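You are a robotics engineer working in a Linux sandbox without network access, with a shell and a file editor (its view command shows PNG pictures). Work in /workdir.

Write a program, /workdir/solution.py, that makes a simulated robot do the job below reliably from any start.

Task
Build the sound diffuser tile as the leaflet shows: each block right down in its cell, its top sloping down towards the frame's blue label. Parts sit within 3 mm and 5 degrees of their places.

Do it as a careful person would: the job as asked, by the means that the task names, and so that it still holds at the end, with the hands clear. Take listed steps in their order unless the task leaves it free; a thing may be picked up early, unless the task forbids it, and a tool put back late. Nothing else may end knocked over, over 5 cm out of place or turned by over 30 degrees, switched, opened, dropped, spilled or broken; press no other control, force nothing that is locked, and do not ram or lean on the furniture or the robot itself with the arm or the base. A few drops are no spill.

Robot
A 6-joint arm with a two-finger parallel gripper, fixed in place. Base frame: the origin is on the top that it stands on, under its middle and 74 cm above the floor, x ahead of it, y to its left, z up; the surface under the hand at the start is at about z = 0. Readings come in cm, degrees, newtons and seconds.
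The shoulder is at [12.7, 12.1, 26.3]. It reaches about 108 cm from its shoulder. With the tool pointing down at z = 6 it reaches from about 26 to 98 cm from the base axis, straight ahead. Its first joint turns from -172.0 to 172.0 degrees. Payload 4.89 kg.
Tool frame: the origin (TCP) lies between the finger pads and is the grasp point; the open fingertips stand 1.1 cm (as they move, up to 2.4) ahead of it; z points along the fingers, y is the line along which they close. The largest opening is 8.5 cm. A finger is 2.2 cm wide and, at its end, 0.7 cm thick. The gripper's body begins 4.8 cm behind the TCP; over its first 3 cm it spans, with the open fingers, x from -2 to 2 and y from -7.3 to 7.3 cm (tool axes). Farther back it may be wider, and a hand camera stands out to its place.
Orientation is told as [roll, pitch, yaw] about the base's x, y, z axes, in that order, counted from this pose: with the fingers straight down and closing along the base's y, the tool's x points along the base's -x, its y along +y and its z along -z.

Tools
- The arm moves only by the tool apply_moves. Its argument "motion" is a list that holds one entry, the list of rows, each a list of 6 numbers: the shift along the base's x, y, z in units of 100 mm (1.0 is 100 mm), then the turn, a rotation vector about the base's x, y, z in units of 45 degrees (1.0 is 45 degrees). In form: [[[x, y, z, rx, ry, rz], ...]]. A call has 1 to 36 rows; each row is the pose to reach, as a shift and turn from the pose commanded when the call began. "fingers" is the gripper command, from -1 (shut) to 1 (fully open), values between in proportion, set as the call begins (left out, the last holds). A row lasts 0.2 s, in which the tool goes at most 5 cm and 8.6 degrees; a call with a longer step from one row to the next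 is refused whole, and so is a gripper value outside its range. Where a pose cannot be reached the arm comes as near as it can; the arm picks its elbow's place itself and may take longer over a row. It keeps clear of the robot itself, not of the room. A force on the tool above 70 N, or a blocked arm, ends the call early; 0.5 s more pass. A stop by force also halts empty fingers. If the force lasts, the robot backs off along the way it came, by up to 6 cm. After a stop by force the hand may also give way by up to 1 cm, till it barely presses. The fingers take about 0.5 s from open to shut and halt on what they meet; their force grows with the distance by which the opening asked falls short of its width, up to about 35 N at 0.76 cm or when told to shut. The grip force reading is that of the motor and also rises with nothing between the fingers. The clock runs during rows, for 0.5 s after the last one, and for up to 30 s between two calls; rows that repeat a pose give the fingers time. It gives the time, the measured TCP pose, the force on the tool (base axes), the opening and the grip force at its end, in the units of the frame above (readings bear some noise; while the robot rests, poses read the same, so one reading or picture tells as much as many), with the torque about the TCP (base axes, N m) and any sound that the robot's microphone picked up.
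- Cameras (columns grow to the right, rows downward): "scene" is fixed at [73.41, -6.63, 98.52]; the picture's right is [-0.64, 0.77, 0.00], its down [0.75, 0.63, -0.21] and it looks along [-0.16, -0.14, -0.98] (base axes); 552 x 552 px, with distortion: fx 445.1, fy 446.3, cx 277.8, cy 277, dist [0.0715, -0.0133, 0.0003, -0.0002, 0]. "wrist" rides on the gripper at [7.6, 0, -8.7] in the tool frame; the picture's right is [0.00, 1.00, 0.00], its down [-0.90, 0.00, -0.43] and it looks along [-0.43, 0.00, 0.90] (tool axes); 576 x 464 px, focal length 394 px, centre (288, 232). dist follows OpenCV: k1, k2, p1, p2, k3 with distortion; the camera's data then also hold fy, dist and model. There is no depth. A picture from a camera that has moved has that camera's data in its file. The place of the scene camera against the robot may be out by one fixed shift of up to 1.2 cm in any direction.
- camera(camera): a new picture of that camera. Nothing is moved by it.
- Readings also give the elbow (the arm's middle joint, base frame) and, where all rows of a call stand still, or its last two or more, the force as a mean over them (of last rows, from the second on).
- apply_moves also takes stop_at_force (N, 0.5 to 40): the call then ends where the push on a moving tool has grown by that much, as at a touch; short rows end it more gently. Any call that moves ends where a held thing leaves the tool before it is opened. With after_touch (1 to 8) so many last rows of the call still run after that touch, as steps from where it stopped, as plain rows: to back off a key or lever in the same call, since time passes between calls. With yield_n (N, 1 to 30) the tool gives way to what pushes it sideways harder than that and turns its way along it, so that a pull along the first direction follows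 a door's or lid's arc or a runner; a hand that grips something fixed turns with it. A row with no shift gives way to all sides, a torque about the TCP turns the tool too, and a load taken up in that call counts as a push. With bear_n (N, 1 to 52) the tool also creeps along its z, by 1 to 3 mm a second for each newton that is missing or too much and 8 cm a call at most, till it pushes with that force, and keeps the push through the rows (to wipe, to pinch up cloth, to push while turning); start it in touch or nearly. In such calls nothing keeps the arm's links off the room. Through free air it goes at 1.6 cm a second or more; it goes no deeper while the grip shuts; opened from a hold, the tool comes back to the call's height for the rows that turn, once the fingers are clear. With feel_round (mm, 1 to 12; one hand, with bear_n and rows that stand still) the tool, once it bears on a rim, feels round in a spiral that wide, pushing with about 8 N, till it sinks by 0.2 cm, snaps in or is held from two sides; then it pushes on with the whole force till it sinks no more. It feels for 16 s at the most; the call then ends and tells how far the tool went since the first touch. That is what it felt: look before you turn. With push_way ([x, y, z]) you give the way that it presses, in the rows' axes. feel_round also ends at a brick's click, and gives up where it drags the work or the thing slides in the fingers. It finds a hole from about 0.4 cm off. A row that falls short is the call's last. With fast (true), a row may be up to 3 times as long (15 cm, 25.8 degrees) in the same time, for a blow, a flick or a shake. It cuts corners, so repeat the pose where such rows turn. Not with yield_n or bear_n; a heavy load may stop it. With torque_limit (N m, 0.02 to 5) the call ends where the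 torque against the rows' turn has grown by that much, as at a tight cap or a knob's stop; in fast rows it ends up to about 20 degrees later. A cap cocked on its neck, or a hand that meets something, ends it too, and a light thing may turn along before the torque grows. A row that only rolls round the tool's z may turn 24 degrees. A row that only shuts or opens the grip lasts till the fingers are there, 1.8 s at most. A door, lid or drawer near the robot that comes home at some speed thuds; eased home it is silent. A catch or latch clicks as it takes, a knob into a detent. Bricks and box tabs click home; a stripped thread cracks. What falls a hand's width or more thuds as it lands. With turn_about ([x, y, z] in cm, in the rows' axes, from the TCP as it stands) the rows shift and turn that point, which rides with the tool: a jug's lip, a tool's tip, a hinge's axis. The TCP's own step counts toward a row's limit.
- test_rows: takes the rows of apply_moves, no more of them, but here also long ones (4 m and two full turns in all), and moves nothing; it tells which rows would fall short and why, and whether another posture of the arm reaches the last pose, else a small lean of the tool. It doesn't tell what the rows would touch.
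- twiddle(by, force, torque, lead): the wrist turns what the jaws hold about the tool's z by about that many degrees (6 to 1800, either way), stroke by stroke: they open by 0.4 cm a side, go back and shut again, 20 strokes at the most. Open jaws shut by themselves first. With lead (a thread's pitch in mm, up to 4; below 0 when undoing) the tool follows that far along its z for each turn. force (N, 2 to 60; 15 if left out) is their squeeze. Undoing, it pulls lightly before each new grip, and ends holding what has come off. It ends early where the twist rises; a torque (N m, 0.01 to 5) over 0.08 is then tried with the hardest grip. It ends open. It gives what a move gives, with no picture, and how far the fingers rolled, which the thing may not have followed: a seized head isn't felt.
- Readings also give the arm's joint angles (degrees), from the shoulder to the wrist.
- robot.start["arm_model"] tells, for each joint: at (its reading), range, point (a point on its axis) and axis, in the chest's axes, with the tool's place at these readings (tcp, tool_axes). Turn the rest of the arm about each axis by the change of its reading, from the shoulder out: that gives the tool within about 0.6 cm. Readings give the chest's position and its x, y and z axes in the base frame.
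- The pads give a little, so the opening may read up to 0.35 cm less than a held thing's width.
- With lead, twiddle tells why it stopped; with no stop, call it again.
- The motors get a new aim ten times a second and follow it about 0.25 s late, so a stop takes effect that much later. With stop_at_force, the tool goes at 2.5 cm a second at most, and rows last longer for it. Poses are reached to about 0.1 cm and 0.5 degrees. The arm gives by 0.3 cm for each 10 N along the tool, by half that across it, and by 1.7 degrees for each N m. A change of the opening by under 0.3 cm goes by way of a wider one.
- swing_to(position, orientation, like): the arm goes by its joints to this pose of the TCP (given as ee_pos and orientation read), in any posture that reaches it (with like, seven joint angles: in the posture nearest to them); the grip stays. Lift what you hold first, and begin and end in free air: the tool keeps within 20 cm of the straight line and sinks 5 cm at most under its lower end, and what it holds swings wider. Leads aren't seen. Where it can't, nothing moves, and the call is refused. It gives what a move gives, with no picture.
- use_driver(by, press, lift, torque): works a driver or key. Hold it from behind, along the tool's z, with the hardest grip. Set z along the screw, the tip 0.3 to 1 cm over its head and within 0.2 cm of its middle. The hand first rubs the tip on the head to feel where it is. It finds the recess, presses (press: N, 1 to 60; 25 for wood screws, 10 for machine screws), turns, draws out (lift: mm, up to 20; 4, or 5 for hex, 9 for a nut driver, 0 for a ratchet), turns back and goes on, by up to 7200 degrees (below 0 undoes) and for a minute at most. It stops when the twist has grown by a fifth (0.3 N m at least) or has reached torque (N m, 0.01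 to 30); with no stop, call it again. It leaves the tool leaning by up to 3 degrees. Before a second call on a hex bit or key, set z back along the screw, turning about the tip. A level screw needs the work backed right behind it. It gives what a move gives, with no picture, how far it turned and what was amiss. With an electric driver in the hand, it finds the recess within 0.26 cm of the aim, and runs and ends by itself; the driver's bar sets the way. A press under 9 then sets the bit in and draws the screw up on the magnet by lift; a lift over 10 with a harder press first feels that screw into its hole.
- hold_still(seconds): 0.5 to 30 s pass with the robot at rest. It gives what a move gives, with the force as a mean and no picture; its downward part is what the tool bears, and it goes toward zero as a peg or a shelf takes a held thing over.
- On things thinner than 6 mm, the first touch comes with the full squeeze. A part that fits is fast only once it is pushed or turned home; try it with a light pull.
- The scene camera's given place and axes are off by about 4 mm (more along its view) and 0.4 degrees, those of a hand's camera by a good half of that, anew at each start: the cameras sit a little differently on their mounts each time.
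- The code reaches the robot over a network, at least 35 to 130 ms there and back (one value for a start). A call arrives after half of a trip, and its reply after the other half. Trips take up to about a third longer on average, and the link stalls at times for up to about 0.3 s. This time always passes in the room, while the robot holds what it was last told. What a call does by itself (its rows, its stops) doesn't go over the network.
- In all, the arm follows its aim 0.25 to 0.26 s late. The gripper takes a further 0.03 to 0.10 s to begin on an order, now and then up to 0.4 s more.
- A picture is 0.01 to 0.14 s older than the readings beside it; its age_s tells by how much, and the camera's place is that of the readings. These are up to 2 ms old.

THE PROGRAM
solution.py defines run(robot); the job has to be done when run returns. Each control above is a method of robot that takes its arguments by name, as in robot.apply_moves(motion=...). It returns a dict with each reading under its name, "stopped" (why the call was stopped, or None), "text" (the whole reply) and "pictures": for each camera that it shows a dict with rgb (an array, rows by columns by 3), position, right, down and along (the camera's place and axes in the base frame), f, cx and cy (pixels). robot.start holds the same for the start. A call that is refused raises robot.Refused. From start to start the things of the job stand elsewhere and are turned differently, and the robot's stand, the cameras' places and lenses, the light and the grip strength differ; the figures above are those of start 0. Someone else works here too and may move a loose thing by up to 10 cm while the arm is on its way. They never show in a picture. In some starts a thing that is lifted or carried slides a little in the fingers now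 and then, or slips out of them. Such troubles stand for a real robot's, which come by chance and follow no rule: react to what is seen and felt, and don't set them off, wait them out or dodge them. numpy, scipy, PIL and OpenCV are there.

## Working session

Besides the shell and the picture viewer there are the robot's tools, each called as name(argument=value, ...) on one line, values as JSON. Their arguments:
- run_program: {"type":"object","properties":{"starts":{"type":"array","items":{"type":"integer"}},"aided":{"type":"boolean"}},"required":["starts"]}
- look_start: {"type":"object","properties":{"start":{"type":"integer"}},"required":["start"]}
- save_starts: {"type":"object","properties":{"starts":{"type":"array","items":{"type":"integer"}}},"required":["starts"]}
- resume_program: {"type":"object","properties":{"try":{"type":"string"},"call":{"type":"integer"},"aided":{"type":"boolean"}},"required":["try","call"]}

Start 0 reads:
time: 0.0
ee_pos: [53.66, -11.18, 33.46]
orientation: [0.0, 0.0, 0.0]
contact_force: [0.3, -0.3, 0.3]
ft_torque: [-0.02, 0.03, 0.01]
gripper_width: 8.53
grasp_force: 0.0
joint angles: [-29.1, -0.7, 0.0, 107.2, 106.5, 90.0, -29.1]
elbow: [5.97, 0.96, 68.81]
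chest position: [-0.0, 0.0, 26.3]
chest axes: [[1.0, 0.0, 0.0], [0.0, 1.0, 0.0], [0.0, 0.0, 1.0]]
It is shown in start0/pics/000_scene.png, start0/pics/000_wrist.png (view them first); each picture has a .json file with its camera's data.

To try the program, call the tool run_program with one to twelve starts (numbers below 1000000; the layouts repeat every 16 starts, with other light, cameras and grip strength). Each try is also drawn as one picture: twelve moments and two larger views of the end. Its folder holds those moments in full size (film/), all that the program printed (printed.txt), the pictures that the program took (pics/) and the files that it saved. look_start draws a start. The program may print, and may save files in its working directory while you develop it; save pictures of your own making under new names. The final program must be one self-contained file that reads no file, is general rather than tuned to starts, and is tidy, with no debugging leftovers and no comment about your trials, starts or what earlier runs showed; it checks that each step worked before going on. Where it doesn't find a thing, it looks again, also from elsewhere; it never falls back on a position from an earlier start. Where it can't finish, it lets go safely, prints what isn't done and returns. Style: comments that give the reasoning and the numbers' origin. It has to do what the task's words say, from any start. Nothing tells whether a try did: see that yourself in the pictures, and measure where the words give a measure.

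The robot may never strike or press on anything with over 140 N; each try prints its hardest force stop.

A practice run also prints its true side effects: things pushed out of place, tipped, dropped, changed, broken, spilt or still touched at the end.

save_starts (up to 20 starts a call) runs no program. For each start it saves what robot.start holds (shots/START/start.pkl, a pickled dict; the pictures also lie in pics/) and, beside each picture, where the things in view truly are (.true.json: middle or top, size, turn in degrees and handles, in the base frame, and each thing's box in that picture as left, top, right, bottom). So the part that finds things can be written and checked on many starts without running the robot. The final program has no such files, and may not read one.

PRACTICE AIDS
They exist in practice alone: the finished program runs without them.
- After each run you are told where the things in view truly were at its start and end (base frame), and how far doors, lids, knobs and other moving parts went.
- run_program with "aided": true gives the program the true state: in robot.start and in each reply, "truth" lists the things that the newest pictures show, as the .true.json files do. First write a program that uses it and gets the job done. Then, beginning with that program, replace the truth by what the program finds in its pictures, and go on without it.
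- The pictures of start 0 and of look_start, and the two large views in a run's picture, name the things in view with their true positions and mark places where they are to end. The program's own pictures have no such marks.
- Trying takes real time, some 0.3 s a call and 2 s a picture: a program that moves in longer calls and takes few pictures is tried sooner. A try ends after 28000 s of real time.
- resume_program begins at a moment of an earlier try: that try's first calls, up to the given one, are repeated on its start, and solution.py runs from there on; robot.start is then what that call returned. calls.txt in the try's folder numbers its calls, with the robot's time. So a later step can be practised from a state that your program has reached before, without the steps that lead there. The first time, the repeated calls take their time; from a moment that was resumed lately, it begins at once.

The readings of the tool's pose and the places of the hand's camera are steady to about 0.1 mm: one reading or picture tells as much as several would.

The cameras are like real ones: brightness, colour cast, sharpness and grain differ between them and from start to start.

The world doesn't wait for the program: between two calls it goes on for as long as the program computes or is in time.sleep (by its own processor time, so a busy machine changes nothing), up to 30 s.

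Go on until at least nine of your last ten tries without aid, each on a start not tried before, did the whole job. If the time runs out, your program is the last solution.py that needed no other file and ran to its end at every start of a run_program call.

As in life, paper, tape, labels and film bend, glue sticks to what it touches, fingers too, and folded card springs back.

```bash
cd /workdir; ls -laR . | head -50; cat start0/pics/*.json; nproc; python -c "import cv2, scipy, numpy; print(cv2.__version__, scipy.__version__, numpy.__version__)"
```

```text
.:
total 16
drwxr-xr-x  4 agent agent 4096 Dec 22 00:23 .
drwxr-xr-x 22 root  root  4096 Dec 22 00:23 ..
drwxr-xr-x  2 agent agent 4096 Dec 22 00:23 pics
drwxr-xr-x  3 agent agent 4096 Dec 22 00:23 start0

./pics:
total 8
drwxr-xr-x 2 agent agent 4096 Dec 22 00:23 .
drwxr-xr-x 4 agent agent 4096 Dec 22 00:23 ..

./start0:
total 12
drwxr-xr-x 3 agent agent 4096 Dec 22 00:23 .
drwxr-xr-x 4 agent agent 4096 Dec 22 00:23 ..
drwxr-xr-x 2 agent agent 4096 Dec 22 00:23 pics

./start0/pics:
total 764
drwxr-xr-x 2 agent agent   4096 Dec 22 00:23 .
drwxr-xr-x 3 agent agent   4096 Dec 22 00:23 ..
-rw-r--r-- 1 agent agent    273 Jan  1  1970 000_scene.json
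-rw-r--r-- 1 agent agent 452467 Jan  1  1970 000_scene.png
-rw-r--r-- 1 agent agent    195 Jan  1  1970 000_wrist.json
-rw-r--r-- 1 agent agent 309441 Jan  1  1970 000_wrist.png
{"position": [73.41, -6.63, 98.52], "right": [-0.6432, 0.7657, 0.0], "down": [0.7484, 0.6286, -0.2117], "along": [-0.1621, -0.1362, -0.9773], "f": 445.1, "cx": 277.8, "cy": 277.0, "fy": 446.3, "dist": [0.0715, -0.0133, 0.0003, -0.0002, 0], "model": "radial", "age_s": 0.07}{"position": [46.07, -11.17, 42.13], "right": [0.0009, 1.0, -0.0013], "down": [0.9026, -0.0003, 0.4306], "along": [0.4306, -0.0015, -0.9026], "f": 393.9, "cx": 288.0, "cy": 232.0, "age_s": 0.024}2
4.12.0 1.16.1 2.3.5
```

View /workdir/start0/pics/000_scene.png

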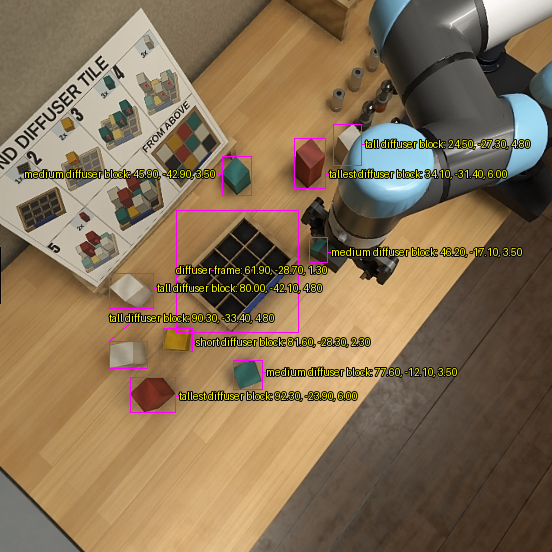

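View /workdir/start0/pics/000_wrist.png

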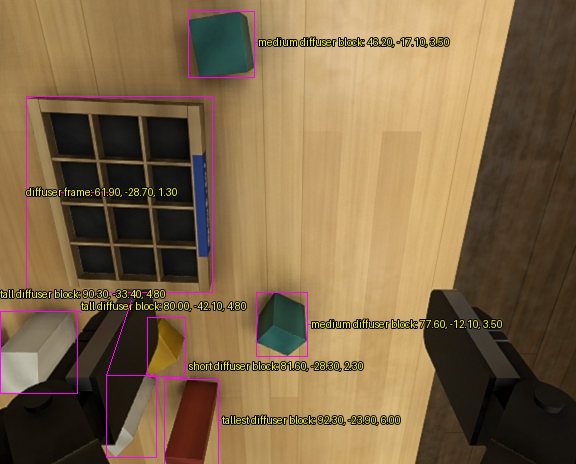

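save_starts(starts=[0,1,2,3,4,5,6,7,8,9,10,11,12,13,14,15])

```text
shots/0: start.pkl, pics/000_scene.true.json, pics/000_wrist.true.json
shots/1: start.pkl, pics/000_scene.true.json, pics/000_wrist.true.json
shots/2: start.pkl, pics/000_scene.true.json, pics/000_wrist.true.json
shots/3: start.pkl, pics/000_scene.true.json, pics/000_wrist.true.json
shots/4: start.pkl, pics/000_scene.true.json, pics/000_wrist.true.json
shots/5: start.pkl, pics/000_scene.true.json, pics/000_wrist.true.json
shots/6: start.pkl, pics/000_scene.true.json, pics/000_wrist.true.json
shots/7: start.pkl, pics/000_scene.true.json, pics/000_wrist.true.json
shots/8: start.pkl, pics/000_scene.true.json, pics/000_wrist.true.json
shots/9: start.pkl, pics/000_scene.true.json, pics/000_wrist.true.json
shots/10: start.pkl, pics/000_scene.true.json, pics/000_wrist.true.json
shots/11: start.pkl, pics/000_scene.true.json, pics/000_wrist.true.json
shots/12: start.pkl, pics/000_scene.true.json, pics/000_wrist.true.json
shots/13: start.pkl, pics/000_scene.true.json, pics/000_wrist.true.json
shots/14: start.pkl, pics/000_scene.true.json, pics/000_wrist.true.json
shots/15: start.pkl, pics/000_scene.true.json, pics/000_wrist.true.json
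```

look_start(start=1)

```text
time: 0.0
ee_pos: [44.43, 7.33, 24.67]
orientation: [0.0, 0.0, -0.1]
contact_force: [0.1, 0.4, -0.8]
ft_torque: [0.01, -0.02, 0.02]
gripper_width: 8.52
grasp_force: 0.1
joint angles: [-9.2, -10.0, 0.0, 129.5, 119.5, 90.0, -9.2]
elbow: [-1.1, 1.64, 68.24]
chest position: [0.0, -0.0, 26.29]
chest axes: [[1.0, 0.0, 0.0], [0.0, 1.0, 0.0], [0.0, 0.0, 1.0]]
pictures: runs/002_start1/pics/000_scene.png, runs/002_start1/pics/000_wrist.png
```

```bash
cd /workdir; ls -R shots/0 runs; cat shots/0/pics/000_scene.true.json; echo; python -c "
import pickle
d=pickle.load(open('shots/0/start.pkl','rb'))
for k,v in d.items():
    if k=='pictures':
        for c,p in v.items(): print(c,{a:(b if a!='rgb' else b.shape) for a,b in p.items()})
    else: print(k,':',v)
"
```

```text
runs:
002_start1

runs/002_start1:
pics

runs/002_start1/pics:
000_scene.json
000_scene.png
000_wrist.json
000_wrist.png

shots/0:
pics
start.pkl

shots/0/pics:
000_scene.json
000_scene.png
000_scene.true.json
000_wrist.json
000_wrist.png
000_wrist.true.json
{"time_s": 0.0, "things": [{"name": "diffuser frame", "centre": [61.9, -28.7, 1.3], "size": [21.6, 16.7, 2.6], "yaw": 178.0, "tilt": 0, "foot_top_z": [0.0, 2.6], "box": [176, 210, 298, 332]}, {"name": "short diffuser block", "centre": [81.6, -28.3, 2.3], "size": [4.5, 4.5, 4.6], "yaw": -55.0, "tilt": 0, "foot_top_z": [0.0, 4.6], "box": [163, 328, 192, 351]}, {"name": "medium diffuser block", "centre": [46.2, -17.1, 3.5], "size": [4.5, 4.5, 7.0], "yaw": 7.0, "tilt": 0, "foot_top_z": [0.0, 7.1], "box": [309, 237, 327, 262]}, {"name": "medium diffuser block", "centre": [77.6, -12.1, 3.5], "size": [4.5, 4.5, 7.0], "yaw": 60.0, "tilt": 0, "foot_top_z": [0.0, 7.1], "box": [233, 360, 262, 389]}, {"name": "medium diffuser block", "centre":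 [45.9, -42.9, 3.5], "size": [4.5, 4.5, 7.0], "yaw": 83.0, "tilt": 0, "foot_top_z": [0.0, 7.1], "box": [222, 156, 251, 195]}, {"name": "tall diffuser block", "centre": [80.0, -42.1, 4.8], "size": [4.5, 4.5, 9.6], "yaw": -92.0, "tilt": 0, "foot_top_z": [0.0, 9.6], "box": [109, 273, 153, 308]}, {"name": "tall diffuser block", "centre": [24.5, -27.3, 4.8], "size": [4.5, 4.5, 9.6], "yaw": 172.0, "tilt": 0, "foot_top_z": [0.0, 9.6], "box": [333, 124, 361, 165]}, {"name": "tall diffuser block", "centre": [90.3, -33.4, 4.8], "size": [4.5, 4.5, 9.6], "yaw": -40.0, "tilt": 0, "foot_top_z": [0.0, 9.6], "box": [109, 341, 147, 368]}, {"name": "tallest diffuser block", "centre": [34.1, -31.4, 6.0], "size": [4.5, 4.5, 12.0], "yaw": 173.0, "tilt": 0, "foot_top_z": [0.0, 12.1], "box": [294, 138, 325, 188]}, {"name": "tallest diffuser block", "centre": [92.3, -23.9, 6.0], "size": [4.5, 4.5, 12.0], "yaw": 81.0, "tilt": 0, "foot_top_z": [0.0, 12.1], "box": [130, 377, 175, 412]}]}
stopped : None
text : time: 0.0
ee_pos: [53.66, -11.18, 33.46]
orientation: [0.0, 0.0, 0.0]
contact_force: [0.3, -0.3, 0.3]
ft_torque: [-0.02, 0.03, 0.01]
gripper_width: 8.53
grasp_force: 0.0
joint angles: [-29.1, -0.7, 0.0, 107.2, 106.5, 90.0, -29.1]
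elbow: [5.97, 0.96, 68.81]
chest position: [-0.0, 0.0, 26.3]
chest axes: [[1.0, 0.0, 0.0], [0.0, 1.0, 0.0], [0.0, 0.0, 1.0]]
time : 0.0
ee_pos : [53.66, -11.18, 33.46]
orientation : [0.0, 0.0, 0.0]
contact_force : [0.3, -0.3, 0.3]
ft_torque : [-0.02, 0.03, 0.01]
gripper_width : 8.53
grasp_force : 0.0
joint angles : [-29.1, -0.7, 0.0, 107.2, 106.5, 90.0, -29.1]
elbow : [5.97, 0.96, 68.81]
chest position : [-0.0, 0.0, 26.3]
chest axes : [[1.0, 0.0, 0.0], [0.0, 1.0, 0.0], [0.0, 0.0, 1.0]]
scene {'position': array([73.41, -6.63, 98.52]), 'right': array([-0.6432,  0.7657,  0.    ]), 'down': array([ 0.7484,  0.6286, -0.2117]), 'along': array([-0.1621, -0.1362, -0.9773]), 'f': 445.1, 'cx': 277.8, 'cy': 277.0, 'fy': 446.3, 'dist': array([ 0.0715, -0.0133,  0.0003, -0.0002,  0.    ]), 'model': 'radial', 'age_s': 0.07, 'rgb': (552, 552, 3)}
wrist {'position': array([ 46.07, -11.17,  42.13]), 'right': array([ 9.0e-04,  1.0e+00, -1.3e-03]), 'down': array([ 9.026e-01, -3.000e-04,  4.306e-01]), 'along': array([ 0.4306, -0.0015, -0.9026]), 'f': 393.9, 'cx': 288.0, 'cy': 232.0, 'age_s': 0.024, 'rgb': (464, 576, 3)}
arm_model : {'at': [-29.09, -0.69, 0.0, 107.19, 106.5, 90.0, -29.09], 'range': [[-170.0, 170.0], [-95.0, 112.0], [0.0, 0.0], [2.0, 164.0], [-66.0, 273.0], [-170.0, 170.0], [-175.0, 175.0]], 'point': [[6.0, 0.0, 0.0], [12.71, 12.06, 0.0], [12.71, 12.06, 0.0], [5.89, 0.86, 42.5], [38.74, -17.41, 31.37], [44.91, -6.31, 31.37], [53.65, -11.18, 21.37]], 'axis': [[0.0, 0.0, 1.0], [0.4862, 0.8739, 0.0], [0.0, 0.0, 0.0], [0.4862, 0.8739, 0.0], [-0.4862, -0.8739, 0.0], [-0.8739, 0.4862, 0.0], [0.0, -0.0001, -1.0]], 'slides': [False, False, False, False, False, False, False], 'tcp': [53.65, -11.18, 7.17], 'tool_axes': [[-1.0, 0.0, 0.0], [0.0, 1.0, -0.0001], [0.0, -0.0001, -1.0]]}
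```

View /workdir/runs/002_start1/pics/000_scene.png

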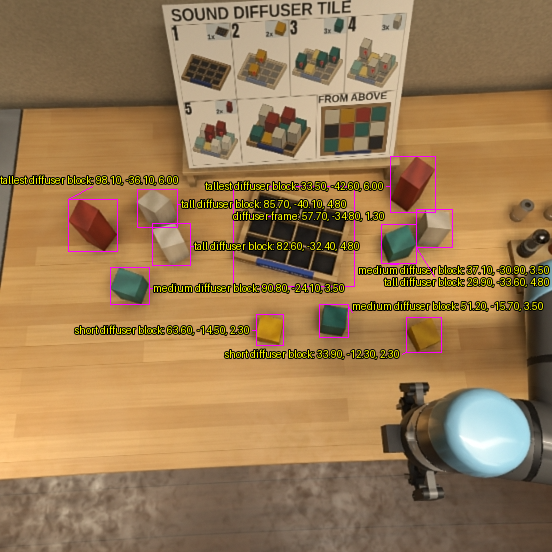

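```bash
cd /workdir; mkdir -p v; python -c "
import cv2,numpy as np
for k in range(4):
    ims=[cv2.imread(f'shots/{i}/pics/000_scene.png') for i in range(4*k,4*k+4)]
    print([i.shape for i in ims])
    ims=[cv2.resize(i,(700,int(700*i.shape[0]/i.shape[1])),interpolation=cv2.INTER_CUBIC) for i in ims]
    ims=[np.pad(i,((0,max(0,700-i.shape[0])),(0,0),(0,0)))[:700] for i in ims]
    cv2.imwrite(f'v/s{k}.png',np.vstack([np.hstack(ims[:2]),np.hstack(ims[2:])]))
"
python -c "
import pickle,json
for i in range(16):
    d=pickle.load(open(f'shots/{i}/start.pkl','rb'))
    s=d['pictures']['scene'];w=d['pictures']['wrist']
    print(i,d['ee_pos'],d['orientation'],d['chest position'],s['position'],s['along'],s['f'],s['rgb'].shape,w['f'],w['rgb'].shape,w['position'],w['along'], 'dist' in w)
    t=json.load(open(f'shots/{i}/pics/000_scene.true.json'))['things']
    print('   ',len(t),[(x['name'].split()[0],x['centre'],x['yaw'],x['tilt']) for x in t if 'frame' in x['name'] or x['tilt']!=0], set((x['name'],tuple(x['size'])) for x in t))
"
```

```text
[(552, 552, 3), (552, 552, 3), (552, 552, 3), (552, 552, 3)]
[(552, 552, 3), (552, 552, 3), (552, 552, 3), (552, 552, 3)]
[(552, 552, 3), (552, 552, 3), (552, 552, 3), (552, 552, 3)]
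[(552, 552, 3), (552, 552, 3), (552, 552, 3), (552, 552, 3)]
0 [53.66, -11.18, 33.46] [0.0, 0.0, 0.0] [-0.0, 0.0, 26.3] [73.41 -6.63 98.52] [-0.1621 -0.1362 -0.9773] 445.1 (552, 552, 3) 393.9 (464, 576, 3) [ 46.07 -11.17  42.13] [ 0.4306 -0.0015 -0.9026] False
    10 [('diffuser', [61.9, -28.7, 1.3], 178.0, 0)] {('medium diffuser block', (4.5, 4.5, 7.0)), ('tallest diffuser block', (4.5, 4.5, 12.0)), ('diffuser frame', (21.6, 16.7, 2.6)), ('tall diffuser block', (4.5, 4.5, 9.6)), ('short diffuser block', (4.5, 4.5, 4.6))}
1 [44.43, 7.33, 24.67] [0.0, 0.0, -0.1] [0.0, -0.0, 26.29] [ 63.     9.76 102.52] [-0.0132 -0.3206 -0.9471] 526.3 (552, 552, 3) 393.9 (464, 576, 3) [36.85  7.32 33.31] [ 4.298e-01 -9.000e-04 -9.030e-01] False
    11 [('diffuser', [57.7, -34.8, 1.3], 162.0, 0)] {('medium diffuser block', (4.5, 4.5, 7.0)), ('tallest diffuser block', (4.5, 4.5, 12.0)), ('diffuser frame', (21.6, 16.7, 2.6)), ('tall diffuser block', (4.5, 4.5, 9.6)), ('short diffuser block', (4.5, 4.5, 4.6))}
2 [45.59, 8.95, 27.12] [0.0, 0.0, 0.0] [-0.0, -0.01, 26.29] [7.0280e+01 1.0000e-02 1.0452e+02] [-0.0758 -0.2893 -0.9542] 677.6 (552, 552, 3) 393.9 (464, 576, 3) [38.05  8.93 35.78] [ 4.308e-01  5.000e-04 -9.024e-01] False
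    11 [('diffuser', [55.5, -33.4, 1.3], 176.0, 0)] {('medium diffuser block', (4.5, 4.5, 7.0)), ('tallest diffuser block', (4.5, 4.5, 12.0)), ('diffuser frame', (21.6, 16.7, 2.6)), ('tall diffuser block', (4.5, 4.5, 9.6)), ('short diffuser block', (4.5, 4.5, 4.6))}
3 [2.97, -55.31, 29.33] [0.0, 0.0, 0.0] [0.03, 0.0, 26.33] [ 48.85 -24.93  96.16] [-0.3293 -0.2621 -0.9071] 568.1 (552, 552, 3) 393.9 (464, 576, 3) [ -4.61 -55.28  37.98] [ 4.309e-01  1.000e-04 -9.024e-01] False
    12 [('diffuser', [14.2, -57.0, 1.3], 137.0, 0)] {('medium diffuser block', (4.5, 4.5, 7.0)), ('tallest diffuser block', (4.5, 4.5, 12.0)), ('diffuser frame', (21.6, 16.7, 2.6)), ('tall diffuser block', (4.5, 4.5, 9.6)), ('short diffuser block', (4.5, 4.5, 4.6)), ('leaflet', (42.0, 19.3, 26.5))}
4 [9.27, -61.99, 32.33] [0.0, 0.0, 0.0] [0.0, 0.01, 26.29] [-10.76 -67.14 132.88] [ 0.3115  0.1502 -0.9383] 697.4 (552, 552, 3) 393.9 (464, 576, 3) [  1.73 -62.    40.98] [ 0.4318  0.     -0.902 ] False
    13 [('diffuser', [35.7, -42.7, 1.3], 174.0, 0)] {('medium diffuser block', (4.5, 4.5, 7.0)), ('tallest diffuser block', (4.5, 4.5, 12.0)), ('diffuser frame', (21.6, 16.7, 2.6)), ('output valve', (3.3, 3.2, 9.5)), ('tall diffuser block', (4.5, 4.5, 9.6)), ('small valve', (2.0, 2.0, 5.5)), ('short diffuser block', (4.5, 4.5, 4.6))}
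5 [34.68, -42.91, 34.38] [0.0, 0.0, 0.0] [-0.01, -0.0, 26.32] [82.63 -6.45 94.72] [-0.2959 -0.1959 -0.9349] 477.6 (552, 552, 3) 393.9 (464, 576, 3) [ 27.13 -42.91  43.05] [ 0.4302 -0.0011 -0.9027] False
    16 [('diffuser', [55.8, -41.3, 1.3], 3.0, 0)] {('medium diffuser block', (4.5, 4.5, 7.0)), ('tallest diffuser block', (4.5, 4.5, 12.0)), ('rectifier valve', (3.9, 3.8, 9.9)), ('diffuser frame', (21.6, 16.7, 2.6)), ('output valve', (3.3, 3.2, 9.5)), ('tall diffuser block', (4.5, 4.5, 9.6)), ('short diffuser block', (4.5, 4.5, 4.6)), ('leaflet', (42.0, 19.3, 26.5)), ('valve shield', (2.8, 2.8, 5.4))}
6 [26.82, -36.66, 34.64] [0.0, 0.0, 0.0] [-0.0, -0.01, 26.31] [ 46.61  -8.57 103.68] [ 0.1799 -0.1246 -0.9758] 502.0 (552, 552, 3) 393.9 (464, 576, 3) [ 19.23 -36.66  43.29] [ 0.4305  0.0011 -0.9026] False
    16 [('diffuser', [68.1, -34.8, 1.3], 35.0, 0)] {('medium diffuser block', (4.5, 4.5, 7.0)), ('tallest diffuser block', (4.5, 4.5, 12.0)), ('rectifier valve', (3.9, 3.8, 9.9)), ('diffuser frame', (21.6, 16.7, 2.6)), ('output valve', (3.3, 3.2, 9.5)), ('tall diffuser block', (4.5, 4.5, 9.6)), ('small valve', (2.0, 2.0, 5.5)), ('short diffuser block', (4.5, 4.5, 4.6)), ('valve shield', (2.8, 2.8, 5.4))}
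7 [52.5, 17.65, 28.73] [0.0, 0.0, 0.0] [0.01, 0.0, 26.29] [84.46 -7.16 99.48] [-0.2322 -0.1069 -0.9668] 432.5 (552, 552, 3) 393.9 (464, 576, 3) [44.93 17.63 37.39] [ 0.4302 -0.0017 -0.9027] False
    11 [('diffuser', [67.7, -35.8, 1.3], -98.0, 0)] {('medium diffuser block', (4.5, 4.5, 7.0)), ('tallest diffuser block', (4.5, 4.5, 12.0)), ('diffuser frame', (21.6, 16.7, 2.6)), ('tall diffuser block', (4.5, 4.5, 9.6)), ('short diffuser block', (4.5, 4.5, 4.6))}
8 [53.31, -17.39, 34.26] [0.0, 0.0, 0.0] [0.0, 0.0, 26.28] [ 71.09 -11.16  96.89] [-0.2097 -0.2595 -0.9427] 640.6 (552, 552, 3) 393.9 (464, 576, 3) [ 45.72 -17.38  42.92] [ 4.296e-01 -1.000e-04 -9.030e-01] False
    11 [('diffuser', [47.6, -36.3, 1.3], -65.0, 0)] {('medium diffuser block', (4.5, 4.5, 7.0)), ('tallest diffuser block', (4.5, 4.5, 12.0)), ('diffuser frame', (21.6, 16.7, 2.6)), ('tall diffuser block', (4.5, 4.5, 9.6)), ('short diffuser block', (4.5, 4.5, 4.6)), ('leaflet', (42.0, 19.3, 26.5))}
9 [44.66, 9.15, 28.78] [0.0, 0.0, 0.0] [-0.01, -0.0, 26.3] [118.17  -0.78  80.6 ] [-0.6433 -0.2124 -0.7356] 547.9 (552, 552, 3) 393.9 (464, 576, 3) [37.09  9.16 37.46] [ 4.296e-01  3.000e-04 -9.030e-01] False
    11 [('diffuser', [59.4, -38.8, 1.3], 80.0, 0)] {('medium diffuser block', (4.5, 4.5, 7.0)), ('tallest diffuser block', (4.5, 4.5, 12.0)), ('diffuser frame', (21.6, 16.7, 2.6)), ('tall diffuser block', (4.5, 4.5, 9.6)), ('short diffuser block', (4.5, 4.5, 4.6))}
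10 [36.92, -34.29, 27.02] [0.0, 0.0, 0.1] [-0.0, 0.0, 26.29] [82.93  4.56 99.47] [-0.2878 -0.2803 -0.9158] 434.7 (552, 552, 3) 393.9 (464, 576, 3) [ 29.33 -34.31  35.66] [ 4.310e-01 -6.000e-04 -9.024e-01] False
    16 [('diffuser', [58.8, -28.1, 1.3], 157.0, 0)] {('medium diffuser block', (4.5, 4.5, 7.0)), ('tallest diffuser block', (4.5, 4.5, 12.0)), ('rectifier valve', (3.9, 3.8, 9.9)), ('diffuser frame', (21.6, 16.7, 2.6)), ('output valve', (3.3, 3.2, 9.5)), ('tall diffuser block', (4.5, 4.5, 9.6)), ('small valve', (2.0, 2.0, 5.5)), ('short diffuser block', (4.5, 4.5, 4.6)), ('leaflet', (42.0, 19.3, 26.5)), ('valve shield', (2.8, 2.8, 5.4))}
11 [46.75, -17.03, 33.47] [0.0, 0.0, 0.0] [0.0, 0.01, 26.32] [70.91 -8.18 98.29] [-0.1808 -0.1651 -0.9696] 513.0 (552, 552, 3) 393.9 (464, 576, 3) [ 39.22 -17.02  42.12] [ 0.4297 -0.001  -0.903 ] False
    9 [('diffuser', [55.6, -26.7, 1.3], 83.0, 0)] {('medium diffuser block', (4.5, 4.5, 7.0)), ('tallest diffuser block', (4.5, 4.5, 12.0)), ('diffuser frame', (21.6, 16.7, 2.6)), ('tall diffuser block', (4.5, 4.5, 9.6)), ('short diffuser block', (4.5, 4.5, 4.6))}
12 [42.16, -29.33, 32.38] [0.0, 0.0, 0.0] [-0.01, 0.0, 26.31] [ 69.79  -4.08 100.58] [-0.1807 -0.1914 -0.9647] 468.1 (552, 552, 3) 393.9 (464, 576, 3) [ 34.55 -29.32  41.05] [ 0.4297  0.001  -0.9029] False
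    13 [('diffuser', [52.0, -33.6, 1.3], 170.0, 0)] {('medium diffuser block', (4.5, 4.5, 7.0)), ('tallest diffuser block', (4.5, 4.5, 12.0)), ('diffuser frame', (21.6, 16.7, 2.6)), ('output valve', (3.3, 3.2, 9.5)), ('tall diffuser block', (4.5, 4.5, 9.6)), ('short diffuser block', (4.5, 4.5, 4.6)), ('leaflet', (42.0, 19.3, 26.5))}
13 [50.67, -15.86, 31.59] [0.0, 0.0, 0.0] [0.02, -0.01, 26.31] [129.13  -5.51  60.98] [-0.7726 -0.2689 -0.5751] 635.9 (552, 552, 3) 393.9 (464, 576, 3) [ 43.07 -15.85  40.22] [ 4.297e-01 -3.000e-04 -9.030e-01] False
    11 [('diffuser', [55.8, -31.9, 1.3], 173.0, 0)] {('medium diffuser block', (4.5, 4.5, 7.0)), ('tallest diffuser block', (4.5, 4.5, 12.0)), ('diffuser frame', (21.6, 16.7, 2.6)), ('tall diffuser block', (4.5, 4.5, 9.6)), ('short diffuser block', (4.5, 4.5, 4.6))}
14 [7.28, 44.58, 32.13] [0.0, 0.0, 0.0] [-0.0, 0.01, 26.29] [-2.0000e-02  8.4040e+01  1.0321e+02] [ 0.1719 -0.2764 -0.9456] 452.9 (552, 552, 3) 393.9 (464, 576, 3) [-0.29 44.58 40.8 ] [ 4.292e-01 -4.000e-04 -9.032e-01] False
    13 [('diffuser', [23.0, 63.2, 1.3], -89.0, 0)] {('medium diffuser block', (4.5, 4.5, 7.0)), ('tallest diffuser block', (4.5, 4.5, 12.0)), ('diffuser frame', (21.6, 16.7, 2.6)), ('output valve', (3.3, 3.2, 9.5)), ('tall diffuser block', (4.5, 4.5, 9.6)), ('small valve', (2.0, 2.0, 5.5)), ('short diffuser block', (4.5, 4.5, 4.6))}
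15 [41.9, -29.85, 28.37] [0.0, 0.0, 0.0] [0.01, -0.0, 26.3] [79.81 -3.2  99.35] [-0.2344 -0.1815 -0.955 ] 443.6 (552, 552, 3) 393.9 (464, 576, 3) [ 34.33 -29.86  37.01] [ 0.4306 -0.0011 -0.9025] False
    16 [('diffuser', [61.9, -36.7, 1.3], 173.0, 0)] {('medium diffuser block', (4.5, 4.5, 7.0)), ('tallest diffuser block', (4.5, 4.5, 12.0)), ('rectifier valve', (3.9, 3.8, 9.9)), ('diffuser frame', (21.6, 16.7, 2.6)), ('output valve', (3.3, 3.2, 9.5)), ('tall diffuser block', (4.5, 4.5, 9.6)), ('small valve', (2.0, 2.0, 5.5)), ('short diffuser block', (4.5, 4.5, 4.6)), ('leaflet', (42.0, 19.3, 26.5)), ('valve shield', (2.8, 2.8, 5.4))}
```

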